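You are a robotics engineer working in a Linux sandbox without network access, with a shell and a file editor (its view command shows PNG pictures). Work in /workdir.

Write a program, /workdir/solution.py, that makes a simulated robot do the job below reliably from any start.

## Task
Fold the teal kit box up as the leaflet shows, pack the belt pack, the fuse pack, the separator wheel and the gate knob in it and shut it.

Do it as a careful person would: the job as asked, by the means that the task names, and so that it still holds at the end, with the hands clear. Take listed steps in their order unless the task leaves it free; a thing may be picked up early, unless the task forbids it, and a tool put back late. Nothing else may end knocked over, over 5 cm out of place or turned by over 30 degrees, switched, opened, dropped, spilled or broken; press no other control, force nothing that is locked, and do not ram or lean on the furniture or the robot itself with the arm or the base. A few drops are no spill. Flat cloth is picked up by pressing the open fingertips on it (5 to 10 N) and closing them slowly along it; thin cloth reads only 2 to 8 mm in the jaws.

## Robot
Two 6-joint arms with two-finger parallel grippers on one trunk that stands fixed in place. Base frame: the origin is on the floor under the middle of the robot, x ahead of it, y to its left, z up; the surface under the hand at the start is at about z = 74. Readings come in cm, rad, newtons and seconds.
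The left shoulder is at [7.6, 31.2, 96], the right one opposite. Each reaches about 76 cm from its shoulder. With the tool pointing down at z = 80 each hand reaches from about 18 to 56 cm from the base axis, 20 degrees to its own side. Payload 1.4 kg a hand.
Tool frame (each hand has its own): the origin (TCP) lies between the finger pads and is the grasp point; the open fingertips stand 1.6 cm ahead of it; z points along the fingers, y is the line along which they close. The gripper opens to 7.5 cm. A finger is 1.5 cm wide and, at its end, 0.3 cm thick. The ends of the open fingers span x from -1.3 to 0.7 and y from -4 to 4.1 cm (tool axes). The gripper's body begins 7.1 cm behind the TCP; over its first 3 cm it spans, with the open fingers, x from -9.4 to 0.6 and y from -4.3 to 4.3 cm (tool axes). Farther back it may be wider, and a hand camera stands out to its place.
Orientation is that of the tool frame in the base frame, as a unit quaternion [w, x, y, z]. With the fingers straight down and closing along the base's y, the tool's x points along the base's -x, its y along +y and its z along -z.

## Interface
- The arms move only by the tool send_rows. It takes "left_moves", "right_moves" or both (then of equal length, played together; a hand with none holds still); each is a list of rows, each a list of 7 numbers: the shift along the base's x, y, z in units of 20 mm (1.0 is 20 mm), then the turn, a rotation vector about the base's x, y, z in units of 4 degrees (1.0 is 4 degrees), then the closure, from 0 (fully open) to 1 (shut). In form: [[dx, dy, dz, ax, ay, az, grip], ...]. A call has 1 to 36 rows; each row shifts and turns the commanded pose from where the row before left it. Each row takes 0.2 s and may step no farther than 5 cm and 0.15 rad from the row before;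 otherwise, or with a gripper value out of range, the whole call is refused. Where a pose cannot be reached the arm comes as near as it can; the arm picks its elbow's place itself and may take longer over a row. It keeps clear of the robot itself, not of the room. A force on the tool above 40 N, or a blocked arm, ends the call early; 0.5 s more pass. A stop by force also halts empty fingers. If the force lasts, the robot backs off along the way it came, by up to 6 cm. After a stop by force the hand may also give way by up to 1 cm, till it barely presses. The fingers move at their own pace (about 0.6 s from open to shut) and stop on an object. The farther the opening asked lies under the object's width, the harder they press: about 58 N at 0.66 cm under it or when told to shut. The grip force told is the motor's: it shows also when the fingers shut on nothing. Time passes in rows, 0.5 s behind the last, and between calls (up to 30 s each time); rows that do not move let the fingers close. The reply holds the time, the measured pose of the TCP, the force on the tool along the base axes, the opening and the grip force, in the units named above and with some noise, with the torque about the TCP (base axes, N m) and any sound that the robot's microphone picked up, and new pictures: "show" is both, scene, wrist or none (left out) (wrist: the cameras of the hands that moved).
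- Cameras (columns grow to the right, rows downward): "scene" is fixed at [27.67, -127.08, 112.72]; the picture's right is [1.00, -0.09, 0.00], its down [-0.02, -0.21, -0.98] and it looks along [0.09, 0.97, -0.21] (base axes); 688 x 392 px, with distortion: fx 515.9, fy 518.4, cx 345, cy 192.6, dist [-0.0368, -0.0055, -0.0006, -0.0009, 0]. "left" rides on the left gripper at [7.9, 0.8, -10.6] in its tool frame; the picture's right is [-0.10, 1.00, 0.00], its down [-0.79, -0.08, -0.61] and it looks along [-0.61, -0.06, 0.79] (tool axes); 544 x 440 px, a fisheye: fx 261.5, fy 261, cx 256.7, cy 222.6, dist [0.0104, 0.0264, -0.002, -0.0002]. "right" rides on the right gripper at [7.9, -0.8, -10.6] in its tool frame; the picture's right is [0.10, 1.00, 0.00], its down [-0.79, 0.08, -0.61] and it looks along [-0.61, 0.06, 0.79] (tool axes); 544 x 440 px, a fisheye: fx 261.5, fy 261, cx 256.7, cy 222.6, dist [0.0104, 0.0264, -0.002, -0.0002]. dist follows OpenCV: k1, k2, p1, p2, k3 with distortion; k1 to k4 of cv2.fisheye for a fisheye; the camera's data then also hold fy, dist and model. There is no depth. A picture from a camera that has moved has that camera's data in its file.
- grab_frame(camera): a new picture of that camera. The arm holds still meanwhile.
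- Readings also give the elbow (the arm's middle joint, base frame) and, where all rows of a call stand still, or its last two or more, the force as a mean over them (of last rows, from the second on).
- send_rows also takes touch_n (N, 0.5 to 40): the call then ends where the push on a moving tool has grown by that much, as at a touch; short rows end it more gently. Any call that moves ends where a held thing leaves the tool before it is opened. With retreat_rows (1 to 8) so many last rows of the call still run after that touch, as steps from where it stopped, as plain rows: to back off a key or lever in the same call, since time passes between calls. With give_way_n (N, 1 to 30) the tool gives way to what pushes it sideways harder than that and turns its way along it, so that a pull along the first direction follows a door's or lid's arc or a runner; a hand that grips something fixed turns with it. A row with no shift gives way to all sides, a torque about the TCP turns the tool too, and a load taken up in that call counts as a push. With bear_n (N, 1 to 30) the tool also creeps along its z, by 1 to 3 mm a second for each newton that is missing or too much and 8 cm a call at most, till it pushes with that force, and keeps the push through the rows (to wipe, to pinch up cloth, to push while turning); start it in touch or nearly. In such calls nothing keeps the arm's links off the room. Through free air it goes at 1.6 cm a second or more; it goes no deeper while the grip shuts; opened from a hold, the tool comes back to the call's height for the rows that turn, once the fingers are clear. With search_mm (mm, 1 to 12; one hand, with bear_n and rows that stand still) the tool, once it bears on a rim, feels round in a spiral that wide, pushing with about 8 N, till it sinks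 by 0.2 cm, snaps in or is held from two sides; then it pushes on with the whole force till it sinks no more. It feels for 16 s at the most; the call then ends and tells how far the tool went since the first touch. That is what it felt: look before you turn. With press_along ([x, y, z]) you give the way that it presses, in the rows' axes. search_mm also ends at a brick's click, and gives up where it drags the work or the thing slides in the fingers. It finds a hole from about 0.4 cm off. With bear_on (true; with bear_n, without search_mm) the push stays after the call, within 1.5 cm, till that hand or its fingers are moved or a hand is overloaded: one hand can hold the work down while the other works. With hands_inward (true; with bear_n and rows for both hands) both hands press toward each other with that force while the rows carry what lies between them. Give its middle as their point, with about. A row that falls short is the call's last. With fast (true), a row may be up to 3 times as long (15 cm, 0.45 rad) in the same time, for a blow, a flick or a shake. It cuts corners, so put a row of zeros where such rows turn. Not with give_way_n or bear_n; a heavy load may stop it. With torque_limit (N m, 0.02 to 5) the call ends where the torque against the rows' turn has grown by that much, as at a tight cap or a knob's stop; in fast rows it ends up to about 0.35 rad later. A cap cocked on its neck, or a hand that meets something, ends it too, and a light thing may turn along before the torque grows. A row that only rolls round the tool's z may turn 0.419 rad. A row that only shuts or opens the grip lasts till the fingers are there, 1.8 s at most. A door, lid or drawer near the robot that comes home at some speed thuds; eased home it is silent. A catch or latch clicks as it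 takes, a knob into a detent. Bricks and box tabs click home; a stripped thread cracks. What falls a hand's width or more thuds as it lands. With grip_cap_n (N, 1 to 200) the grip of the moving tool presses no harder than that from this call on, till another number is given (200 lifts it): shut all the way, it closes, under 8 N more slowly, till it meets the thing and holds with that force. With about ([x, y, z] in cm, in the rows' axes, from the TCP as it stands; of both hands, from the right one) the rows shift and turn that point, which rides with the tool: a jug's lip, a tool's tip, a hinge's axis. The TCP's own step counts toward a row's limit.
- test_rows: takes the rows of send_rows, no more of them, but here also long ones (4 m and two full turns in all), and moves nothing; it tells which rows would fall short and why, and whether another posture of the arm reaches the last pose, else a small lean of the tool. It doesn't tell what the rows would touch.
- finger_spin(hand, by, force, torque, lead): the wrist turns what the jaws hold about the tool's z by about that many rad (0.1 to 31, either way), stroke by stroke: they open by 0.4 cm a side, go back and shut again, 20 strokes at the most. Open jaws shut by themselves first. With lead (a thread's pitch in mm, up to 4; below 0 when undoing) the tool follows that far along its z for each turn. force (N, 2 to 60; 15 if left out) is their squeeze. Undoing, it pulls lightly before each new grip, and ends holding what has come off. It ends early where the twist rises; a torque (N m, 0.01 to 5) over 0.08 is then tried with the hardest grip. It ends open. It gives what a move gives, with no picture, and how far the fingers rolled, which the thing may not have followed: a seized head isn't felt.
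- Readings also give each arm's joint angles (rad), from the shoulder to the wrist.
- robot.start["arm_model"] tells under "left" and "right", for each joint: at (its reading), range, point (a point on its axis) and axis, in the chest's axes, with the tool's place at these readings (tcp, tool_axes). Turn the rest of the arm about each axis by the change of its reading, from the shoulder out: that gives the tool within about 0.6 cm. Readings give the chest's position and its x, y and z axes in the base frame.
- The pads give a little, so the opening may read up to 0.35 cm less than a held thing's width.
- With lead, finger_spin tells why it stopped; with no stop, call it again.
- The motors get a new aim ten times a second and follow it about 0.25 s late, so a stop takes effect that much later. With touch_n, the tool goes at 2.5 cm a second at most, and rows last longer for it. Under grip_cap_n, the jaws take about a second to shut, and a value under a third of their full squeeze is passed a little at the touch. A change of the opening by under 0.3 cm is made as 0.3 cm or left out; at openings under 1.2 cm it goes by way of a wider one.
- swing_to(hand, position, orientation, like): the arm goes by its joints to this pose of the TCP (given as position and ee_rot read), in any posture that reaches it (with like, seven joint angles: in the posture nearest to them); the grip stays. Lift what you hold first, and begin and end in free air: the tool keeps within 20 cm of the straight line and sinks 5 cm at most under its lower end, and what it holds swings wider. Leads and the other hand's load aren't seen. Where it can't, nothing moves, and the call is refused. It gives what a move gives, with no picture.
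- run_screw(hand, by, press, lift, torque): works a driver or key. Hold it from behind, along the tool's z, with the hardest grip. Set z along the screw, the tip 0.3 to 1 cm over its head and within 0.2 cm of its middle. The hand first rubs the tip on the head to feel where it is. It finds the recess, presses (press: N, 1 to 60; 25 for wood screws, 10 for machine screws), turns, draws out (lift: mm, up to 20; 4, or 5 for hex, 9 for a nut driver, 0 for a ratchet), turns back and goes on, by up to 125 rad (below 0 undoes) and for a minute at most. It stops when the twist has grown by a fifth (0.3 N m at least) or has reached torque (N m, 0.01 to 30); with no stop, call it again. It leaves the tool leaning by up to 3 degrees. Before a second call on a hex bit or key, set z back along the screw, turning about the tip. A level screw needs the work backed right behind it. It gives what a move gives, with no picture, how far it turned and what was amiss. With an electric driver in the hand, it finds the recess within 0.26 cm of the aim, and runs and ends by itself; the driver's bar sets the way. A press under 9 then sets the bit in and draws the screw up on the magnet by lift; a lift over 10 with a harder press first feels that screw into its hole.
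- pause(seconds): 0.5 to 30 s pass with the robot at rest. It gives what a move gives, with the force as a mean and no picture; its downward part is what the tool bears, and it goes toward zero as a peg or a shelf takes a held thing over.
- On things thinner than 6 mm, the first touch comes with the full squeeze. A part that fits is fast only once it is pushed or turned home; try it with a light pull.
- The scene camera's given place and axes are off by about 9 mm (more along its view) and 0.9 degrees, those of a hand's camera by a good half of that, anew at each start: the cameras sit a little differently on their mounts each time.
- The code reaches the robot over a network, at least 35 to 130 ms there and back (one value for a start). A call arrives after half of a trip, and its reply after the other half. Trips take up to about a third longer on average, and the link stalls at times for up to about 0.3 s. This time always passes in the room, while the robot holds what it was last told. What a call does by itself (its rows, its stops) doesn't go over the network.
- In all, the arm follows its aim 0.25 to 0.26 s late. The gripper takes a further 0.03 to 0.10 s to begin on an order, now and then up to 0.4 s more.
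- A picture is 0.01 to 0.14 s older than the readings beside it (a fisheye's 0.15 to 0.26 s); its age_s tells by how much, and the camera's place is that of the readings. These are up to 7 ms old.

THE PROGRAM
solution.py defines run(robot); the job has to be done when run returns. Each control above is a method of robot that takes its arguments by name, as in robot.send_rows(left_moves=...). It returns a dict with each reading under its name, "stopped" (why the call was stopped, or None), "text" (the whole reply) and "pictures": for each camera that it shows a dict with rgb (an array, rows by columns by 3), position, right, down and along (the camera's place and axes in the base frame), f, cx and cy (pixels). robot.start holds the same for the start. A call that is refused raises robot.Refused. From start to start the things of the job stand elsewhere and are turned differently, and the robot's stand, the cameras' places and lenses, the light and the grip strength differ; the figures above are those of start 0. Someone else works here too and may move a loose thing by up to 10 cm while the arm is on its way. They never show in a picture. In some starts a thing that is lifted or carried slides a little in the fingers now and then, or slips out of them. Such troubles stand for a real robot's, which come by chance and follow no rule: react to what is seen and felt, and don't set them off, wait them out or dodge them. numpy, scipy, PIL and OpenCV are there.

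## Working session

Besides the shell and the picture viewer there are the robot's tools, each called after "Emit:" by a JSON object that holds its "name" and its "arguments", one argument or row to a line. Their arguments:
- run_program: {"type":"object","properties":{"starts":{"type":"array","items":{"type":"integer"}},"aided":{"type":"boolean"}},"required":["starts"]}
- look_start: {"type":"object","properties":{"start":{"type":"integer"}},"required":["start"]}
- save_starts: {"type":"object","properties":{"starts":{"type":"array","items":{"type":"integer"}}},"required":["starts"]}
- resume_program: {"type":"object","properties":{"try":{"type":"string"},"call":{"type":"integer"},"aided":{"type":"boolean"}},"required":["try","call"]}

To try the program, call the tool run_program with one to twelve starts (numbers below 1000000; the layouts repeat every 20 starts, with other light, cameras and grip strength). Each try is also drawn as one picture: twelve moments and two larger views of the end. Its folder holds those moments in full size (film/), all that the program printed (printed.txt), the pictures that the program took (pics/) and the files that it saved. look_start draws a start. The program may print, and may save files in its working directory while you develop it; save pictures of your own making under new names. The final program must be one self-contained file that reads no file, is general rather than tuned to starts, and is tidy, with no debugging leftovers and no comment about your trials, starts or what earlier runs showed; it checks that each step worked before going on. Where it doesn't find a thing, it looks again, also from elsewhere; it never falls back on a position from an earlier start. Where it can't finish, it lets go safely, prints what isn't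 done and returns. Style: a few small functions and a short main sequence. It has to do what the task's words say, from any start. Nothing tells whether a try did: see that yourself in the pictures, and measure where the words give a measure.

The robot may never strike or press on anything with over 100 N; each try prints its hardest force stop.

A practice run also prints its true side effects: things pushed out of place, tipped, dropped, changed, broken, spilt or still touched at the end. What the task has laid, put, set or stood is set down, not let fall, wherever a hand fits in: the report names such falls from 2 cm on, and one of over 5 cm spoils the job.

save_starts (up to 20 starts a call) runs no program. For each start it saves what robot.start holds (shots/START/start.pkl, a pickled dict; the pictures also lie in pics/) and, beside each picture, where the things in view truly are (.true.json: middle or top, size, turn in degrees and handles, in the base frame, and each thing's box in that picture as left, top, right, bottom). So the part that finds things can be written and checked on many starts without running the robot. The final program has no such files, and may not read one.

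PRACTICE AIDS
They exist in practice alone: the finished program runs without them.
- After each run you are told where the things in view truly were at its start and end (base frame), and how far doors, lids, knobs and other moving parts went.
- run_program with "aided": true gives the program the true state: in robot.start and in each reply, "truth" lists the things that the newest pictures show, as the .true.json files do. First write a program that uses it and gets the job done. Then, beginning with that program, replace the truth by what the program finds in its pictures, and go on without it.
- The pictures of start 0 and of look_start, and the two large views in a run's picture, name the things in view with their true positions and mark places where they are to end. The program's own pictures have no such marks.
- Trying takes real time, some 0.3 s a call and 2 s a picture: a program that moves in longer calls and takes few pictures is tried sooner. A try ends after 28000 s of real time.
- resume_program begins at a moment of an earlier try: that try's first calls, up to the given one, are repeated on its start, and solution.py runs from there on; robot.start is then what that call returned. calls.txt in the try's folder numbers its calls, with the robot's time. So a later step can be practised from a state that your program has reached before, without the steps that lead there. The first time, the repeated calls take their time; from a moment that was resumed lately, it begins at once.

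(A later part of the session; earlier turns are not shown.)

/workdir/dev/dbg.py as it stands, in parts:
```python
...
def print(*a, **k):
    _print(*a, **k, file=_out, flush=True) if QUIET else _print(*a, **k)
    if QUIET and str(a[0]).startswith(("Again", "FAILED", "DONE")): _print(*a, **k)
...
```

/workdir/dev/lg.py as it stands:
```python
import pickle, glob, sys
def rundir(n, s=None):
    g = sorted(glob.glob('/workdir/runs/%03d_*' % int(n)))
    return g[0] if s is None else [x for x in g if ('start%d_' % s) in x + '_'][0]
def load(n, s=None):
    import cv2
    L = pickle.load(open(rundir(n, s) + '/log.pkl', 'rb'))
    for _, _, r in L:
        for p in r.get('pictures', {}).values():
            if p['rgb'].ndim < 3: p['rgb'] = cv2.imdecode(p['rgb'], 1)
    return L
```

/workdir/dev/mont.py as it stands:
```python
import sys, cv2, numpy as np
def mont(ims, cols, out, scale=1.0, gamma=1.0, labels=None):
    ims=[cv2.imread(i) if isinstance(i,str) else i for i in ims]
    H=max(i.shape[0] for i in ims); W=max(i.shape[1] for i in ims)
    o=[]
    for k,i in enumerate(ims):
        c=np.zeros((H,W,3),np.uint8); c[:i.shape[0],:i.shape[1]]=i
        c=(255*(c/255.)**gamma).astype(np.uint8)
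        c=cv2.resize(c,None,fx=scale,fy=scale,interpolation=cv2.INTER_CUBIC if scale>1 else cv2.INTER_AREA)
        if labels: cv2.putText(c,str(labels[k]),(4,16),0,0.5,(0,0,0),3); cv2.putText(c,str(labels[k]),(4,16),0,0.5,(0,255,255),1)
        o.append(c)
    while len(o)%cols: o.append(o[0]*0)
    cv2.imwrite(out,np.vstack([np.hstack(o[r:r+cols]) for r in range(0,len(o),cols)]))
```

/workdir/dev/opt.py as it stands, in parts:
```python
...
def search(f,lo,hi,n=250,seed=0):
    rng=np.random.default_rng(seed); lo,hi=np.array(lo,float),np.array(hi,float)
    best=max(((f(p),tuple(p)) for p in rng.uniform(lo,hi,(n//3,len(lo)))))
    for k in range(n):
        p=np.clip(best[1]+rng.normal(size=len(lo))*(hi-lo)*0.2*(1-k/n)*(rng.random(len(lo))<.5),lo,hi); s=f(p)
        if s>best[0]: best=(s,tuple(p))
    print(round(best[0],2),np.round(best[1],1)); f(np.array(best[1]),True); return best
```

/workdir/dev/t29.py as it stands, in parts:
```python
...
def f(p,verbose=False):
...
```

```bash
cd /workdir/dev; cat dbg.py mk.py dry.py t29.py t28.py pr.sh dall.sh; cat lib.py
```

```text
# ---- development helpers
import pickle, time
np.set_printoptions(precision=2, suppress=True, linewidth=170)
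TRUE_NAMES = {"front wall": "front", "wall top": "rim", "inner wall": "inner", "back wall": "back", "lid": "lid", "lid flap": "flap",
              "left side": "near side", "right side": "far side", "left lid wing": "near wing", "right lid wing": "far wing",
              "left front ear": "near front ear", "right front ear": "far front ear", "left back ear": "near back ear", "right back ear": "far back ear"}

def true_angles(truth):
    return {TRUE_NAMES[t["name"][13:]]: t["now"] for t in truth or [] if t["name"][13:] in TRUE_NAMES and "now" in t}

def true_box(truth):
    for t in truth or []:
        if t["name"] == "teal kit box":
            return t["centre"], t["yaw"], t.get("tilt")

def overlay(belief, view, x=None, scale=1):
    im = cv2.resize(view.picture["rgb"][..., ::-1], None, fx=scale, fy=scale, interpolation=cv2.INTER_CUBIC)
    x = belief.x if x is None else x
    poses = panel_poses(belief.angles(x)); stack = np.array(list(poses.values()))[EDGE_PANEL]
    pts = np.einsum("nij,nj->ni", stack[:, :3, :3], EDGE_POINTS) + stack[:, :3, 3]
    C = inv(belief.camera(view, x)) @ belief.box(x)
    vis = first_hit(poses, inv(C)[:3, 3], pts) > 0.99
    for p, cut in zip(project(view.picture, apply(C, pts[vis])), EDGE_CUT[vis]):
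        cv2.circle(im, tuple(np.int32((p + .5) * scale - .5)), 1, (0, 0, 255) if cut else (255, 0, 255), -1)
    return im

class Logged:
    """Records every call for offline study."""
    def __init__(self, robot):
        self._r, self.start, self.Refused = robot, robot.start, robot.Refused
        self.log = [("start", {}, robot.start)]
        self.angles, self.boxtrue, self.n = true_angles(robot.start.get("truth")), true_box(robot.start.get("truth")), 0
        self.marks = {}; self.n0 = 0; self.shown = {}; self.told = {}; self.skip = set()
    def __getattr__(self, name):
        def call(**kw):
            r = getattr(self._r, name)(**kw)
            self.n += 1
            self.log.append((name, kw, r))
            if r.get("pictures"):
                self.fresh = true_angles(r.get("truth")); self.angles.update(self.fresh); self.boxtrue = true_box(r.get("truth")) or self.boxtrue
            odd = [x for x in r.get("text", "").split("\n") if x and not x.startswith(("left_", "right_", "time_s", "chest", "left joints", "right joints", "taken", "stops so far"))]
            if odd or r.get("stopped"): print("   !", self.n + self.n0, [x[:150].replace("out of reach, approached as far as the arm can", "") for x in odd] or r.get("stopped"))
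            return r
        return call

def vec(v, n=1): return '(' + ' '.join('%g' % (round(float(x), n) + 0) for x in v) + ')'

def note(rig, tag, hands=HANDS, cam=None, side=0, gap=7.5):
    R = rig.robot
    s = "%3d %-10s" % (R.n + getattr(R, "n0", 0), tag)
    for h in hands:
        P = TIP + [0, side * (rig.now[h + "_grip_width"] / 2 + .15), 0]
        aim, tip = apply(inv(rig.box) @ rig.goal[h], P), apply(inv(rig.box) @ rig.pose(h), P)
        s += " %s %s off %s F %s" % (h[0], vec(tip), vec(tip - aim), vec(rig.box[:3, :3].T @ rig.now[h + "_force"], 0))
    if cam:
        for c in cam.split() if R.start.get('truth') or STATE else (): R.grab_frame(camera=c)
        s += " | " + " ".join("%s=%.0f" % ("".join(w[:2] for w in k.split()), v) for k, v in R.angles.items() if abs(v - R.told.get(k, 0)) > 2.5) + " " + str(R.boxtrue and vec([*R.boxtrue[0][:2], R.boxtrue[1], R.boxtrue[2] or 0]))
        R.told.update({k: v for k, v in R.angles.items() if abs(v - R.told.get(k, 0)) > 2.5})
    print(s)

def short(k): return "".join(w[:2] for w in k.split())

def compare(rig, tag):
    R = rig.robot; B = rig.belief; A = B.angles()
    show = [k for k in CREASES if abs(R.angles.get(k, 0) - A[k]) > 2.5 or abs(A[k] - R.shown.get(k, 0)) > 3]
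    R.shown.update({k: A[k] for k in show})
    print("%3d %-8s t %.0f box %s true %s |" % (R.n + R.n0, tag, rig.now["time_s"], vec(B.place), R.boxtrue and vec([*R.boxtrue[0][:2], R.boxtrue[1]])),
          " ".join("%s %.0f/%.0f" % (short(k), R.angles.get(k, 0), A[k]) for k in show), "|", *SEEN[-3:])
    SEEN.clear()

def note_things(rig, bench, seen):
    T = {t["name"]: t for t in rig.robot.log[-1][2].get("truth") or []}
    print("%3d things" % (rig.robot.n + rig.robot.n0), *["%s d%.1f (%.1f %.1f %.0f) %s" % (n[:4], d, x, y, a, vec(np.array([x, y]) - T[n]["centre"][:2]) if n in T else "") for d, n, x, y, a in seen])

def mark(rig, bench, name):
    """Remembers the state for resume_program."""
    R = rig.robot; bench = R.bench = bench or R.bench
    n = R.n + R.n0
    R.marks[name] = pickle.loads(pickle.dumps(dict(n=n, x=rig.belief.x, cov=rig.belief.cov, loose=rig.belief.loose, aim=rig.aim, grip=rig.grip, goal=rig.goal, push=rig.push, clicks=rig.clicks,
                         skip=R.skip, angles=R.angles, model={"arm_model": R.model["arm_model"], "chest position": R.model["chest position"]}, bench=bench.__dict__)))
    print("@", name, n)

def restore(rig, state):
    rig.belief.x, rig.belief.cov, rig.belief.loose = state["x"], state["cov"], state["loose"]
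    rig.aim, rig.grip, rig.goal, rig.push, rig.clicks = (state[k] for k in ("aim", "grip", "goal", "push", "clicks"))
    bench = Bench.__new__(Bench); bench.__dict__.update(state["bench"])
    return bench

_print = print
def print(*a, **k):
    _print(*a, **k, file=_out, flush=True) if QUIET else _print(*a, **k)
    if QUIET and str(a[0]).startswith(("Again", "FAILED", "DONE")): _print(*a, **k)
QUIET = False

def run(robot):
    import base64, zlib, traceback
    global QUIET, _out; QUIET = True; _out = open("out.txt", "w")
    R = Logged(robot)
    R.model = robot.start
    state = STATE and pickle.loads(zlib.decompress(base64.b64decode(STATE)))
    if state:
        R.model = state["model"]; R.start = dict(robot.start, **R.model); R.n0 = state["n"]; R.angles = dict(state["angles"]); R.skip = state.get("skip", set())
    rig = Rig(R)
    try:
        bench = restore(rig, state) if state else survey(rig)
        if not state: compare(rig, "survey"); mark(rig, bench, "survey")
        R.bench = bench
        main(rig, bench)
        print("DONE")
    except Exception as why:
        print("FAILED", [f"{f.name}:{f.lineno}" for f in traceback.extract_tb(why.__traceback__)], repr(why))
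    finally:
        for _, _, r in R.log:
            for p in r.get("pictures", {}).values(): p["rgb"] = cv2.imencode(".png", p["rgb"])[1] if p["rgb"].ndim == 3 else p["rgb"]
        pickle.dump(R.log, open("log.pkl", "wb")); pickle.dump(R.marks, open("marks.pkl", "wb"))

SEEN = []
#!/usr/bin/env python3
"""mk.py experiment.py [run mark]"""
import sys, glob, pickle, os, re
os.chdir('/workdir/dev')
from lg import rundir
src=''.join(open(f).read() for f in sorted(glob.glob('p[0-8]_*.py')))+open('dbg.py').read()+'\n\n'+open(sys.argv[1]).read()
state=None
if len(sys.argv)>2:
    a=sys.argv[2].split(':'); d=rundir(a[0], int(a[1]) if len(a)>1 else None)
    state=pickle.load(open(d+'/marks.pkl','rb'))[sys.argv[3]]; print('resume',os.path.basename(d),state['n'])
import base64,zlib
src+='\nSTATE = '+repr(state and base64.b64encode(zlib.compress(pickle.dumps(state))).decode())+'\n'
compile(src,'solution.py','exec')
open('/workdir/solution.py','w').write(src)
#!/usr/bin/env python3
"""dry.py starts... [-v] [-dx=1]: plays the job on ideal arms and prints tight clearances."""
import sys, traceback
exec(compile(open("/workdir/dev/lib.py").read(),"lib","exec"))
OPT=dict(a[1:].split('=') for a in sys.argv[1:] if '=' in a)
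class DryRobot:
    def __init__(s): s.start=dict(S2); s.angles={}; s.n=0; s.n0=0; s.boxtrue=None; s.skip=set()
    def pause(s,seconds): return dict(s.rig.now,text='')
    def grab_frame(s,camera): pass
SHOWN=set()
class DryRig(Rig):
    verbose="-v" in sys.argv
    def look(s,*a,**k): pass
    def view(s,h): return None
    def set(s,h,pose,push,grip):
        q,_=s.belief.arms[h].solve(pose,read_joints(s.now,h)); s.now=dict(s.now)
        s.now[h+"_joint angles"]=np.insert(np.radians(q),2,0); s.now[h+"_position"]=pose[:3,3]
        s.now[h+"_ee_rot"]=np.roll(Rotation.from_matrix(pose[:3,:3]).as_quat(),1); s.now[h+"_force"]=-2*push; s.now[h+"_grip_width"]=max(7.5*(1-grip),s.holding)
        return q
    def send(s,rows,**o):
        w=dict(apart=(99,),plate=(99,),lim=(99,),low=(99,),card=(99,),elbow=(999,),leaf=(99,),step=(99,))
        n=len(next(iter(rows.values())))
        for i in range(n):
            for h in rows:
                d=between(s.aim[h],rows[h][i][0]); w["step"]=min(w["step"],(round(min(5-np.linalg.norm(d[:3]),8.59-np.linalg.norm(d[3:])),1),i,h))
                s.aim[h],s.goal[h],s.push[h],s.grip[h]=rows[h][i]; s.set(h,*rows[h][i][1:])
            if i%2 and i<n-1: continue
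            for kind,poses in (("pose",s.goal),("aim",s.aim)):
                Q={h:s.belief.arms[h].solve(poses[h],read_joints(s.now,h))[0] for h in HANDS}
                S={h:spheres(h,poses[h],s.now[h+"_grip_width"],Q[h]) for h in HANDS}
                d,a,b=gap_between(S["left"],S["right"]); w["apart"]=min(w["apart"],(round(d,1),i,kind,int(a),int(b)))
                for h in rows:
                    w["plate"]=min(w["plate"],(round(plate_gap(S[h]),1),i,kind,h))
                    m=np.abs(Q[h][:,None]-ARMS[h].limits); w["lim"]=min(w["lim"],(round(m.min()),i,h,int(m.min(1).argmin())))
                    w["elbow"]=min(w["elbow"],(round(Q[h][2]),i,h))
                    if kind=="pose":
                        body=np.r_[S[h][:len(TOOLS)],S[h][-22:]]
                        w["low"]=min(w["low"],(round((body[:,2]-body[:,3]).min()-TABLE,1),i,h))
                        d,name=card_gap(S[h] if s.free else body,s.box,s.belief.angles()); w["card"]=min(w["card"],(round(d,1),i,h,name))
                        w["leaf"]=min(w["leaf"],(round(gap_between(S[h],s.leaf)[0],1),i,h))
        bad={k:tuple(float(x) if isinstance(x,np.floating) else x for x in v) for k,v in w.items() if v[0]<dict(apart=2.5,plate=1.8,lim=5,low=2.5,card=1,elbow=38,leaf=1.5,step=0.3)[k] or s.verbose}
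        if bad:
            st=">".join(f"{f.name}:{LINE(f.lineno)}" for f in traceback.extract_stack() if f.filename=="<string>" and f.name not in("move","go","play","<genexpr>","<module>","job","fold","work_lid","repeat","work","fold_up","lock_front"))
            key=(s.tag,st,tuple((k,round(v[0]/(3 if k in('lim','elbow') else .7))) for k,v in bad.items()))
            if key not in SHOWN: print(" ",s.tag,st,"rows",n,bad)
            SHOWN.add(key)
        s.robot.n+=1
        return 0
    def move(s,paths,speed=10,**k):
        s.free=speed>=8
        if k.get("grip_cap_n")==35 and s.tag in THINGS: s.holding=THINGS[s.tag][0][1]
        if k.get("grip_cap_n")==200:
            if s.holding: s.true[s.tag]=np.r_[apply(s.box,(*THINGS[s.tag][1],0))[:2],0]
            s.holding=0
        return Rig.move(s,paths,speed,**k)
ENDS=np.cumsum([open(f).read().count('\n') for f in sorted(glob.glob('p[0-8]_*.py'))])
def LINE(n): return n-np.r_[0,ENDS][np.searchsorted(ENDS,n)]
def note(*a,**k): pass
def compare(rig,tag): pass
def mark(*a): pass
def glance(rig,bench,hand,name):
    if "slide" == traceback.extract_stack()[-2].name: rig.true[name]=bench.places[name].copy(); print("   slid",name,"to",rig.true[name][:2].round())
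    bench.places[name]=rig.true[name].copy(); return True
def setang(rig,**k):
    for c,a in k.items():
        rig.belief.expect(c,a,2)
        for ear in hanging_on([c])[1:] if 'side' in c else (): rig.belief.expect(ear,-15,2)
def after(f,effect):
    def g(rig,*a):
        rig.tag=a[0] if a else f.__name__; r=f(rig,*a); effect(rig,*a); return r
    g.__name__=f.__name__; return g
OUT={"flap":68,"far wing":98,"near wing":98}
fold_flap,fold_ear=(after(f,lambda rig,c,_:setang(rig,**{c:OUT.get(c,90)})) for f in (fold_flap,fold_ear))
roll_front=after(roll_front,lambda rig:None); seat_tabs=after(seat_tabs,lambda rig:setattr(rig,'clicks',2))
Flap.bend=(lambda f:lambda s,rig,a:(f(s,rig,a),setang(rig,**{rig.tag:OUT.get(rig.tag,90)})))(Flap.bend)
raise_front=(lambda f:lambda rig:(f(rig),setang(rig,front=90,rim=90,inner=90)))(raise_front)
push_lid=(lambda f:lambda rig,b,l:(f(rig,b,l),setang(rig,**(dict(back=42,lid=20) if b<90 else dict(back=90,lid=66))))[0])(push_lid)
raise_back=after(raise_back,lambda rig:None); tuck_flap=after(tuck_flap,lambda rig:setang(rig,back=90,lid=90,flap=90))
pack=(lambda f:lambda rig,bench,name:(setattr(rig,'tag',name),f(rig,bench,name)))(pack)
bring_box=(lambda f:lambda rig,bench,x,y:(f(rig,bench,x,y),rig.belief.x.__setitem__(BOX_PART,(x+float(OPT.get('dx',0)),y+float(OPT.get('dy',0)),float(OPT.get('da',0))))))(bring_box)
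Belief.measure=Belief.see=lambda *a,**k:True
D=pickle.load(open('bench53.pkl','rb'))
for st in [int(a) for a in sys.argv[1:] if a[0]!="-"]:
    print("start",st); T=truth(st); R=DryRobot(); rig=R.rig=DryRig(R); rig.tag="start"; rig.holding=0
    rig.belief.x[BOX_PART]=*T['teal kit box']['centre'][:2],T['teal kit box']['yaw']
    bench=Bench.__new__(Bench)
    if st in D: bench.__dict__.update(D[st][2]); bench.near=42 if bench.near==40 else bench.near
    else: bench.top=(GRID[...,0]>17)&(abs(GRID[...,1]+3)<56)&~((GRID[...,0]>60)&(abs(GRID[...,1]+4)<16)); bench.far,bench.near=37,42
    bench.places={k:np.r_[T[k]['centre'][:2],T[k]['yaw']] for k in THINGS}; rig.true={k:v.copy() for k,v in bench.places.items()}
    foot=[(GRID[i,j,0],GRID[i,j,1]) for j in range(35,95) for i in [np.argmax((GRID[:,0,0]>45)&~bench.top[:,j])] if i and GRID[i,j,0]<77]
    x0=min(p[0] for p in foot); rig.leaf=np.array([(x+.6*h,y,TABLE+.8*h,0) for x,y in foot if x<x0+9 for h in range(0,28,2)])
    for h in HANDS:
        pose=station(h,*BOX_VIEWS[-1]); rig.goal[h]=rig.aim[h]=pose
        rig.now=dict(rig.now); rig.now[h+"_joint angles"]=np.insert(np.radians(margin(h,pose)[1]),2,0); rig.set(h,pose,np.zeros(3),0)
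    rig.park(*HANDS)
    try:
        if "-things" in sys.argv:
            bring_box(rig,bench,bench.far,-11.5); rig.belief.x[BOX_PART]=38,-4,0
            setang(rig,**{c:OUT.get(c,90) for c in CREASES}); setang(rig,back=48,lid=8)
            for name in THINGS: pack(rig,bench,name)
        else: job(rig,bench)
    except Failed as e: print("  FAILED",rig.tag,[f"{f.name}:{LINE(f.lineno)}" for f in traceback.extract_tb(e.__traceback__)][2:],e)
    print("  calls",R.n)
from opt import *
import sys
name=sys.argv[1]
F0,H0,_=FLAPS[name]
A={c:90 for c in CREASES if c not in("back","lid","flap","near wing","far wing")} if "wing" in name else {}
if name=="near wing": A["far wing"]=100
if name=="near side": A["far side"]=88
def keys(F):
    L=F.length; o=F.out
    return [(shift(0,0,8.5)@F.at(L+1,0),(0,0,0),7.5),(F.at(L,0),-9*o,7.5),(F.at(*polar(L,48)),-9*o,7.5),(F.at(*polar(L,70)-(0,1.1)),-4*o,7.5),(F.at(-1.3,L-2,3,10),-6*o,3),(F.at(*polar(L-1.7,160),3,10),-2*o-8*Z,3),(shift(0,0,4)@F.at(2,L+1.5,5),(0,0,0),5)]
places=[(38.3,-10.5,4),(43,-9,-4),(49.2,-10.5,-4),(49.2,-12,4)] if "near" in name else [(34.8,-9,4),(38.2,-11,-4),(38.2,-9,4)]
def f(p,verbose=False):
    F=Flap(F0.hand,F0.spot[:2],F0.out[:2],F0.length,F0.lean,p[5]); F.spot[1]=p[6]
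    H=hand_at((p[0],p[1],CARD),p[2],(p[3],p[4])); K=keys(F); out=[]
    for pl in places:
        B=box_at(*pl); h=OTHER[F.hand]; m,q=margin(h,B@H)
        if m<0: return m-20
        SH=spheres(h,B@H,0,q); low=lambda S:(S[:22,2]-S[:22,3]).min()-TABLE
        sc=dict(hlim=(m-6)/2,hplate=plate_gap(SH)-1.5,hlow=2*(low(SH)-2.5),helbow=(q[2]-40)/2,hcard=2*(card_gap(SH,B,A)[0]-1))
        for i,(pose,push,gap) in enumerate(K):
            m,q=margin(F.hand,B@pose)
            if m<0: return m-20
            P=ARMS[F.hand].lead(q,B[:3,:3]@np.array(push,float))@B@pose
            S=spheres(F.hand,P,gap,ARMS[F.hand].solve(P,q)[0]); S0=spheres(F.hand,B@pose,gap,q)
            sc["apart%d"%i]=gap_between(S,SH)[0]-4; sc["plate%d"%i]=2*(plate_gap(S)-0.5); sc["lim%d"%i]=(m-3)/2; sc["elbow%d"%i]=(q[2]-38)/2; sc["low%d"%i]=2*(low(S0)-2.5)
            sc["card%d"%i]=2*(card_gap(np.r_[S0[:22],S0[-22:]],B,A)[0]-1)
        out+=[(v,k,pl) for k,v in sc.items()]
    if verbose: print([(round(float(v),1),k,pl) for v,k,pl in sorted(out)[:7]])
    return min(out)[0]
if name=="near wing":
    f([1.5,27.5,-60,9,32,18.5,22.5],True); search(f,[-2,22,-130,-15,10,12,20.5],[5,32,40,30,45,30,25],500,int(sys.argv[2]))
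if name=="near side":
    f([1.5,-5.5,60,10,-28,22,.5],True); search(f,[-2,-12,-40,-15,-45,15,-1],[5,-2,130,30,-10,30,3],500,int(sys.argv[2]))
if name=="far wing":
    f([-1.5,19,110,-20,-22,22,23],True); search(f,[-5,15,40,-35,-40,15,21],[2,22,150,0,-5,30,25],500,int(sys.argv[2]))
exec(open('lib.py').read())
import sys
for run,s in ((62,12),(62,2),(62,4),(59,12),(59,8)):
    L=load(run,s); best=[]
    for i,(n,k,r) in enumerate(L):
        if 'left_position' in r and n=='send_rows':
            S={h:spheres(h,read_pose(r,h),r[h+'_grip_width'],read_joints(r,h)) for h in HANDS}
            d,a,b=gap_between(S['left'],S['right']); best.append((round(float(d),1),i,int(a),int(b),'meet' in r['text']))
    print(run,s,len(S['left']),sorted(best)[:9])
#!/bin/bash
# pr.sh run start [first last]
f=$(ls -d /workdir/runs/$(printf %03d $1)_start$2 /workdir/runs/$(printf %03d $1)_*start$2 2>/dev/null| head -1)/out.txt
awk -v a=${3:-0} -v b=${4:-99999} '{n=($1=="!")?$2:(($1=="@")?$3:$1); if(n+0>0)k=n+0; if(k>=a&&k<=b)print}' $f | cut -c1-${W:-150}
(./dry.py 0 1 2 3 4 5 6 7 8 9 "$@" > /tmp/d1.txt 2>&1 &  ./dry.py 10 11 12 13 14 15 16 17 18 19 "$@" > /tmp/d2.txt 2>&1; wait); cat /tmp/d1.txt /tmp/d2.txt | grep -v "calls\|slid " | tr '\n' ' ' | sed 's/start \([0-9]\)/\ns\1/g' | cut -c1-500
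import glob, os
os.chdir('/workdir/dev')
exec(''.join(open(f).read() for f in sorted(glob.glob('p[0-8]_*.py')))+open('dbg.py').read())
from lg import *
from mont import mont
def start(s): return pickle.load(open(f'/workdir/shots/{s}/start.pkl','rb'))
def truth(s):
    import json
    d={}
    for c in ['scene','left','right']:
        for t in json.load(open(f'/workdir/shots/{s}/pics/000_{c}.true.json'))['things']:
            d[t['name']]=t
    return d
def camera_of(pic): return frame(pic["position"], [pic[a] for a in ("right", "down", "along")])
S2=start(2); ARMS={h:Arm(S2,h) for h in HANDS}
def margin(h,pose):
    a=ARMS[h]; best=-99
    az=np.degrees(np.arctan2(pose[1,3]-a.points[0][1],pose[0,3]-6))*a.axes[0][2]
    yaw=np.degrees(np.arctan2(-pose[1,0],-pose[0,0]))
    q0=np.array([az,40,60,60,90,np.clip((az*a.axes[0][2]-yaw)*-a.axes[5][2],-110,110)])
    q,m=a.solve(pose,q0)
    if m>.05: return -m,q
    return np.abs(q[:,None]-a.limits).min(),q
def belief_at(n,name,s=None):
    M=pickle.load(open(rundir(n,s)+'/marks.pkl','rb'))[name]
    B=Belief(M['model']); B.x=np.array(M['x']); B.cov=np.array(M['cov']); return B
def views_of(L):
    out=[]
    for i,(name,kw,r) in enumerate(L):
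        if 'left_position' in r: now=r
        for h in HANDS:
            if h in r.get('pictures',{}) and name!='start':
                v=View(h,r['pictures'][h],now); v.i=i; v.truth=r.get('truth'); v.now=now; out.append(v)
    return out

# ---- rough shape of an arm, as spheres (offline planning only)
def _toolspheres():
    S=[]
    for x in (-8,-5.5,-3,-0.7):
        for y in (-2.9,0,2.9): S.append((x,y,-8.6,1.7))
    for x in (-6,-2.5):
        for y in (-3.5,0,3.5): S.append((x,y,-11,2))
    S+= [(-4.3,0,-14,3.2),(2.5,0,-10,1.8),(5,0,-10.5,2),(8.3,0,-11,2.8)]
    return np.array(S,float)
TOOLS=_toolspheres()
def spheres(h,pose,gap=7.5,q=None):
    if q is None: m,q=margin(h,pose)
    tool,P,A=ARMS[h].chain(q)
    S=[np.c_[apply(pose,TOOLS[:,:3]),TOOLS[:,3]]]
    F=[(x,s*(gap/2+0.15+0.07*(1.6-z)),z,0.3+0.07*(1.6-z)) for s in (-1,1) for z in (1.3,0,-1.5,-3,-4.5,-6) for x in np.arange(0.3,-1.3-(1.6-z)*0.93,-1.2)]
    F=np.array(F); S.append(np.c_[apply(pose,F[:,:3]),F[:,3]])
    c=P[5]-pose[:3,2]*3.6; out=unit(P[4]-c)
    S.append([[*(c+out*k),3.3] for k in (0,3.5,7)])
    S.append([[*P[3],3.6],[*(P[3]+out*4),3.2]])
    S.append([[*((P[3]+c)/2+out*5.5),3.2]])
    S.append([[*(P[2]+(P[3]-P[2])*t),4.3] for t in np.linspace(0,0.9,8)])
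    S.append([[*(P[1]+(P[2]-P[1])*t),4.5] for t in np.linspace(0,1,8)])
    return np.vstack(S)
def gap_between(a,b):
    d=np.linalg.norm(a[:,None,:3]-b[None,:,:3],axis=-1)-a[:,None,3]-b[None,:,3]
    i,j=np.unravel_index(d.argmin(),d.shape); return d.min(),i,j
def plate_gap(a):
    a=a[:-8]; d=np.c_[np.maximum(a[:,0]-17,0),np.maximum(np.maximum(80-a[:,2],a[:,2]-86),0)]
    return (np.linalg.norm(d,axis=1)-a[:,3]).min()
def check(B,left=None,right=None,gl=0,gr=7.5):
    out=[];S={}
    for h,p,g in (("left",left,gl),("right",right,gr)):
        if p is None: continue
        m,q=margin(h,B@p); S[h]=spheres(h,B@p,g,q)
        out.append("%s lim %.0f elbow %.0f plate %.1f low %.1f"%(h[0],m,q[2],plate_gap(S[h]),(S[h][:len(TOOLS),2]-S[h][:len(TOOLS),3]).min()-TABLE))
    if len(S)==2: out.append("apart %.1f (%d,%d)"%gap_between(S["left"],S["right"]))
    return " | ".join(out)
def card_gap(S, box, angles):
    best=(99,None)
    for name,pose in panel_poses(angles).items():
        p=apply(inv(box@pose),S[:,:3]); c=np.array(PANELS[name][3]); n=unit((np.roll(c,-1,0)-c)[:,::-1]*[1,-1])
        out=np.maximum((p[:,:2]@n.T-(c*n).sum(1)).max(1),0)
        d=(np.hypot(out,p[:,2])-S[:,3]-CARD).min()
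        if d<best[0] and abs((box@pose)[2,2])<0.99: best=(d,name)
    return best
```

```bash
cd /workdir/dev; cat opt.py ed.py all.py; cat > t30.py <<'EOF'
import sys
name=sys.argv[1]; sys.argv=[sys.argv[0],name,"0"]
src=open('t29.py').read().split('if name=="near wing":\n    f(')[0]
exec(src)
C={"near wing":[[1.5,27.5,-60,9,32,18.5,22.5],[2,30.1,-4,-15,38.6,17.3,20.5],[2,28,-4,-12,38,18,21],[2,28,-10,-5,38,18,21.5],[2,28,-30,0,36,18,21.5],[2,30,-20,-5,36,18,22],[0,31,-20,-5,32,18,22.5]],
"near side":[[1.5,-5.5,60,10,-28,22,.5],[2.5,-12,60,0,-30,28,3],[1.5,-7,60,10,-28,22,.5],[1.5,-7,60,5,-32,22,1],[1.5,-7,40,0,-35,22,1],[1.5,-10,60,5,-28,22,.5],[1.5,-7,20,0,-35,22,1],[1.5,-7,60,5,-35,24,1.5]],
"far wing":[[-1.5,19,110,-20,-22,22,23],[-1.5,17,110,-20,-22,22,23],[-1.5,17,110,-20,-28,22,23],[-1.5,17,90,-20,-28,22,23.5]]}[name]
for p in C: print(p,end=' '); r=f(p,True); print() if r<-19 else 0
EOF
for n in "near wing" "near side" "far wing"; do python3 t30.py "$n" | cut -c1-330; done
```

```text
from lib import *
def score(B,worker,keys,holder,verbose=False,angles={}):
    h=OTHER[worker]; m,q=margin(h,B@holder)
    if m<0: return m-20
    SH=spheres(h,B@holder,0,q); SH2=spheres(h,B@shift(0,0,4)@holder,0)
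    low=lambda S:(S[:22,2]-S[:22,3]).min()-TABLE
    sc=dict(hlim=(m-8)/3,hplate=plate_gap(SH)-2,hlow=low(SH)-3.2,helbow=(q[2]-45)/3,hcard=card_gap(SH,B,angles)[0]-1.2)
    for i,(pose,push,gap) in enumerate(keys):
        m,q=margin(worker,B@pose)
        if m<0: return m-20
        P=ARMS[worker].lead(q,np.array(push,float))@B@pose if np.any(push) else B@pose
        S=spheres(worker,P,gap,None if np.any(push) else q)
        sc["apart%d"%i]=gap_between(S,SH)[0]-2.5; sc["plate%d"%i]=plate_gap(S)-1.8; sc["lim%d"%i]=(m-6)/3; sc["elbow%d"%i]=(q[2]-42)/3; sc["low%d"%i]=low(S)-3
    if verbose: print({k:round(float(v),1) for k,v in sorted(sc.items(),key=lambda kv:kv[1])[:5]})
    return min(sc.values())
def search(f,lo,hi,n=250,seed=0):
    rng=np.random.default_rng(seed); lo,hi=np.array(lo,float),np.array(hi,float)
    best=max(((f(p),tuple(p)) for p in rng.uniform(lo,hi,(n//3,len(lo)))))
    for k in range(n):
        p=np.clip(best[1]+rng.normal(size=len(lo))*(hi-lo)*0.2*(1-k/n)*(rng.random(len(lo))<.5),lo,hi); s=f(p)
        if s>best[0]: best=(s,tuple(p))
    print(round(best[0],2),np.round(best[1],1)); f(np.array(best[1]),True); return best
def sub(f,a,b):
    s=open(f).read(); assert s.count(a)==1,(f,s.count(a),a); open(f,'w').write(s.replace(a,b))
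def cut(f,a,b,new):
    s=open(f).read(); i=s.index(a); j=s.index(b,i) if b else len(s); open(f,'w').write(s[:i]+new+s[j:])
main = job
[1.5, 27.5, -60, 9, 32, 18.5, 22.5] 
[2, 30.1, -4, -15, 38.6, 17.3, 20.5] [(1.6, 'card1', (38.3, -10.5, 4)), (1.6, 'card1', (49.2, -12, 4)), (1.6, 'card1', (49.2, -10.5, -4)), (1.6, 'card1', (43, -9, -4)), (1.6, 'elbow6', (49.2, -10.5, -4)), (2.2, 'apart1', (49.2, -12, 4)), (2.3, 'apart1', (38.3, -10.5, 4))]
[2, 28, -4, -12, 38, 18, 21] [(0.2, 'apart1', (49.2, -12, 4)), (0.4, 'apart1', (49.2, -10.5, -4)), (0.5, 'apart1', (38.3, -10.5, 4)), (0.5, 'apart1', (43, -9, -4)), (0.6, 'apart3', (49.2, -12, 4)), (0.6, 'apart3', (38.3, -10.5, 4)), (0.6, 'apart3', (49.2, -10.5, -4))]
[2, 28, -10, -5, 38, 18, 21.5] [(-1.0, 'elbow6', (49.2, -10.5, -4)), (0.3, 'apart6', (43, -9, -4)), (0.4, 'apart1', (49.2, -12, 4)), (0.5, 'apart0', (43, -9, -4)), (0.5, 'apart3', (49.2, -12, 4)), (0.6, 'apart3', (38.3, -10.5, 4)), (0.6, 'apart3', (49.2, -10.5, -4))]
[2, 28, -30, 0, 36, 18, 21.5] [(-1.0, 'apart6', (43, -9, -4)), (-1.0, 'elbow6', (49.2, -10.5, -4)), (-0.6, 'apart0', (43, -9, -4)), (-0.3, 'apart2', (49.2, -10.5, -4)), (-0.2, 'apart2', (43, -9, -4)), (-0.1, 'apart3', (49.2, -10.5, -4)), (-0.1, 'apart0', (49.2, -10.5, -4))]
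[2, 30, -20, -5, 36, 18, 22] [(-3.6, 'elbow6', (49.2, -10.5, -4)), (-0.6, 'elbow3', (49.2, -10.5, -4)), (0.4, 'apart6', (43, -9, -4)), (0.6, 'apart0', (43, -9, -4)), (0.9, 'apart1', (49.2, -12, 4)), (1.0, 'apart3', (49.2, -12, 4)), (1.0, 'apart2', (49.2, -12, 4))]
[0, 31, -20, -5, 32, 18, 22.5] [(-7.2, 'elbow6', (49.2, -10.5, -4)), (-2.9, 'elbow3', (49.2, -10.5, -4)), (-0.3, 'apart3', (49.2, -12, 4)), (-0.3, 'apart3', (38.3, -10.5, 4)), (-0.3, 'apart3', (49.2, -10.5, -4)), (-0.3, 'apart3', (43, -9, -4)), (-0.2, 'apart1', (49.2, -12, 4))]
[1.5, -5.5, 60, 10, -28, 22, 0.5] [(-2.4, 'apart3', (49.2, -12, 4)), (-2.3, 'apart2', (49.2, -12, 4)), (-2.3, 'helbow', (49.2, -12, 4)), (-2.1, 'apart4', (49.2, -12, 4)), (-1.8, 'apart0', (49.2, -12, 4)), (-1.6, 'apart1', (49.2, -12, 4)), (-1.4, 'apart6', (38.3, -10.5, 4))]
[2.5, -12, 60, 0, -30, 28, 3] [(4.9, 'hlow', (38.3, -10.5, 4)), (4.9, 'hlow', (43, -9, -4)), (4.9, 'hlow', (49.2, -12, 4)), (4.9, 'hlow', (49.2, -10.5, -4)), (5.0, 'hcard', (49.2, -12, 4)), (5.0, 'hcard', (49.2, -10.5, -4)), (5.0, 'hcard', (43, -9, -4))]
[1.5, -7, 60, 10, -28, 22, 0.5] [(-2.3, 'helbow', (49.2, -12, 4)), (-1.3, 'apart3', (49.2, -12, 4)), (-1.2, 'apart2', (49.2, -12, 4)), (-1.0, 'apart4', (49.2, -12, 4)), (-0.9, 'apart0', (49.2, -12, 4)), (-0.6, 'apart1', (49.2, -12, 4)), (-0.4, 'apart6', (38.3, -10.5, 4))]
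[1.5, -7, 60, 5, -32, 22, 1] [(-0.1, 'apart2', (49.2, -10.5, -4)), (-0.0, 'apart3', (49.2, -10.5, -4)), (0.0, 'apart3', (43, -9, -4)), (0.0, 'apart2', (43, -9, -4)), (0.1, 'apart3', (49.2, -12, 4)), (0.2, 'apart2', (49.2, -12, 4)), (0.2, 'apart3', (38.3, -10.5, 4))]
[1.5, -7, 40, 0, -35, 22, 1] [(1.4, 'apart3', (43, -9, -4)), (1.4, 'apart3', (49.2, -10.5, -4)), (1.5, 'apart0', (49.2, -12, 4)), (1.5, 'apart3', (49.2, -12, 4)), (1.5, 'apart2', (43, -9, -4)), (1.5, 'apart2', (49.2, -10.5, -4)), (1.6, 'apart3', (38.3, -10.5, 4))]
[1.5, -10, 60, 5, -28, 22, 0.5] [(0.9, 'apart3', (49.2, -10.5, -4)), (0.9, 'apart0', (49.2, -12, 4)), (0.9, 'apart3', (43, -9, -4)), (0.9, 'apart2', (49.2, -10.5, -4)), (0.9, 'apart2', (43, -9, -4)), (0.9, 'apart3', (49.2, -12, 4)), (1.0, 'apart3', (38.3, -10.5, 4))]
[1.5, -7, 20, 0, -35, 22, 1] [(-0.4, 'hcard', (49.2, -12, 4)), (-0.4, 'hcard', (49.2, -10.5, -4)), (-0.4, 'hcard', (43, -9, -4)), (-0.4, 'hcard', (38.3, -10.5, 4)), (2.2, 'apart0', (49.2, -12, 4)), (2.4, 'apart1', (49.2, -10.5, -4)), (2.4, 'apart3', (43, -9, -4))]
[1.5, -7, 60, 5, -35, 24, 1.5] [(1.0, 'apart2', (49.2, -10.5, -4)), (1.0, 'apart3', (49.2, -10.5, -4)), (1.0, 'apart3', (43, -9, -4)), (1.0, 'apart2', (43, -9, -4)), (1.1, 'apart3', (49.2, -12, 4)), (1.2, 'apart3', (38.3, -10.5, 4)), (1.2, 'apart2', (49.2, -12, 4))]
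[-1.5, 19, 110, -20, -22, 22, 23] [(-1.6, 'elbow0', (38.2, -11, -4)), (-1.6, 'apart2', (38.2, -11, -4)), (-1.4, 'apart2', (38.2, -9, 4)), (-1.4, 'apart2', (34.8, -9, 4)), (-0.7, 'apart3', (38.2, -11, -4)), (-0.7, 'apart3', (38.2, -9, 4)), (-0.7, 'apart3', (34.8, -9, 4))]
[-1.5, 17, 110, -20, -22, 22, 23] [(-1.6, 'elbow0', (38.2, -11, -4)), (-0.8, 'apart2', (38.2, -11, -4)), (-0.6, 'apart2', (38.2, -9, 4)), (-0.6, 'apart2', (34.8, -9, 4)), (-0.3, 'lim0', (38.2, -11, -4)), (-0.0, 'apart3', (38.2, -11, -4)), (0.0, 'apart3', (38.2, -9, 4))]
[-1.5, 17, 110, -20, -28, 22, 23] [(-1.6, 'elbow0', (38.2, -11, -4)), (-0.3, 'lim0', (38.2, -11, -4)), (-0.1, 'apart2', (38.2, -11, -4)), (0.0, 'apart2', (38.2, -9, 4)), (0.1, 'apart2', (34.8, -9, 4)), (0.6, 'apart3', (38.2, -11, -4)), (0.6, 'apart3', (38.2, -9, 4))]
[-1.5, 17, 90, -20, -28, 22, 23.5] [(-2.1, 'apart2', (38.2, -11, -4)), (-1.9, 'apart2', (38.2, -9, 4)), (-1.9, 'apart2', (34.8, -9, 4)), (-1.5, 'apart3', (38.2, -11, -4)), (-1.5, 'apart3', (38.2, -9, 4)), (-1.5, 'apart3', (34.8, -9, 4)), (-1.1, 'elbow0', (38.2, -11, -4))]
```

```bash
cd /workdir/dev; cat > t31.py <<'EOF'
import sys
name=sys.argv[1]; seed=int(sys.argv[2]); sys.argv=[sys.argv[0],name,"0"]
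src=open('t29.py').read().split('if name=="near wing":\n    f(')[0]
exec(src)
def g(p,verbose=False):
    q=np.array(p,float); q[1]=q[6]+q[1]; return f(q,verbose)
if name=="near wing": lo,hi=[-2,3,-60,-20,25,14,20.5],[4,6.5,40,20,42,24,23]
if name=="near side": lo,hi=[-2,-6.3,0,-15,-42,18,-1],[4,-4,90,20,-20,27,2]
if name=="far wing": lo,hi=[-5,-5.5,70,-35,-40,15,21],[2,-3,150,0,-15,30,24]
b=search(g,lo,hi,330,seed)
EOF
(python3 t31.py "near wing" 1 > /tmp/a1.txt; python3 t31.py "far wing" 1 >> /tmp/a1.txt) & (python3 t31.py "near side" 1 > /tmp/a2.txt; python3 t31.py "far wing" 2 >> /tmp/a2.txt); wait; cut -c1-300 /tmp/a1.txt /tmp/a2.txt
```

```text
0.83 [  2.6   6.1 -13.4  -7.   41.8  19.2  21.6]
[(0.8, 'card1', (38.3, -10.5, 4)), (0.8, 'card1', (43, -9, -4)), (0.8, 'card1', (49.2, -12, 4)), (0.8, 'card1', (49.2, -10.5, -4)), (0.9, 'apart1', (49.2, -12, 4)), (0.9, 'elbow6', (49.2, -10.5, -4)), (1.0, 'apart1', (49.2, -10.5, -4))]
1.74 [ -2.9  -5.1 125.2  -9.5 -36.4  29.7  22.6]
[(1.7, 'hcard', (38.2, -11, -4)), (1.7, 'hcard', (38.2, -9, 4)), (1.7, 'hcard', (34.8, -9, 4)), (1.7, 'hplate', (34.8, -9, 4)), (1.7, 'apart2', (38.2, -11, -4)), (1.8, 'apart2', (38.2, -9, 4)), (1.9, 'apart1', (38.2, -11, -4))]
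1.77 [  3.2  -6.2  44.3  -1.5 -40.1  23.8   1.9]
[(1.8, 'apart3', (43, -9, -4)), (1.8, 'apart3', (49.2, -10.5, -4)), (1.8, 'hcard', (49.2, -12, 4)), (1.8, 'hcard', (49.2, -10.5, -4)), (1.8, 'hcard', (43, -9, -4)), (1.8, 'hcard', (38.3, -10.5, 4)), (1.8, 'hlow', (38.3, -10.5, 4))]
1.54 [ -2.   -5.2 133.  -12.  -33.5  30.   23.4]
[(1.5, 'apart1', (38.2, -11, -4)), (1.5, 'hcard', (38.2, -11, -4)), (1.5, 'hcard', (38.2, -9, 4)), (1.5, 'hcard', (34.8, -9, 4)), (1.5, 'apart2', (38.2, -11, -4)), (1.6, 'hplate', (34.8, -9, 4)), (1.7, 'apart1', (38.2, -9, 4))]
```

```bash
cd /workdir/dev; grep -h '^   !' ../runs/06[0-3]_*/out.txt | sed 's/^   ! [0-9]* //' | sed 's/[0-9.]\+/N/g' | sort | uniq -c | sort -rn | cut -c1-330 | head -30; cat > t32.py <<'EOF'
exec(open('lib.py').read())
seen=set()
for run,s in ((62,12),(63,12),(59,8),(59,12),(62,2)):
    try: L=load(run,s)
    except Exception as e: print(e); continue
    for i,(n,k,r) in enumerate(L):
        t=r.get('text','')
        if 'row ' in t or r.get('stopped'):
            odd=[x for x in t.split("\n") if x and not x.startswith(("left_", "right_", "time_s", "chest", "left joints", "right joints", "taken"))]
            key=re.sub(r'[0-9.]+','',' '.join(odd))
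            if key not in seen: print(run,s,i,r.get('stopped'),odd)
            seen.add(key)
EOF
python3 t32.py | cut -c1-700
```

```text
      6 ['right hand : row N (row N: the arm would meet the other arm; short by N cm and N rad)']
      5 ['stopped in row N (right hand): the held thing left the tool; the commanded pose is now the measured one']
      3 ['heard: click, click']
      1 ['stopped in row N (left hand): the force on the tool passed its limit at N N (the readings are from after the stop); the commanded pose is now the mea']
      1 ['left hand : row N (row N: the arm would meet the other arm; short by N cm and N rad)']
62 12 377 stopped in row 3 (right hand): the held thing left the tool; the commanded pose is now the measured one ['stopped in row 3 (right hand): the held thing left the tool; the commanded pose is now the measured one']
62 12 492 None ['right hand out of reach, approached as far as the arm can: row 16 (row 16: the arm would meet the other arm; short by 1.9 cm and 0.0 rad)']
62 12 493 None ['left hand out of reach, approached as far as the arm can: row 3 (row 3: the arm would meet the other arm; short by 0.3 cm and 0.017 rad)']
62 12 537 stopped in row 5 (left hand): the force on the tool passed its limit at 42 N (the readings are from after the stop); the commanded pose is now the measured one ['stops so far: 1, the hardest at 42 N', 'stopped in row 5 (left hand): the force on the tool passed its limit at 42 N (the readings are from after the stop); the commanded pose is now the measured one']
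62 12 567 None ['right hand out of reach, approached as far as the arm can: row 16 (row 16: the arm would meet the other arm; short by 2.3 cm and 0.0 rad)', 'stops so far: 1, the hardest at 42 N']
list index out of range
59 8 755 stopped in row 3 (right hand): the force on the tool passed its limit at 43 N (the readings are from after the stop); the commanded pose is now the measured one ['stops so far: 1, the hardest at 43 N', 'stopped in row 3 (right hand): the force on the tool passed its limit at 43 N (the readings are from after the stop); the commanded pose is now the measured one']
59 8 839 stopped in row 3 (right hand): the held thing left the tool; the commanded pose is now the measured one ['stops so far: 4, the hardest at 52 N', 'stopped in row 3 (right hand): the held thing left the tool; the commanded pose is now the measured one']
```

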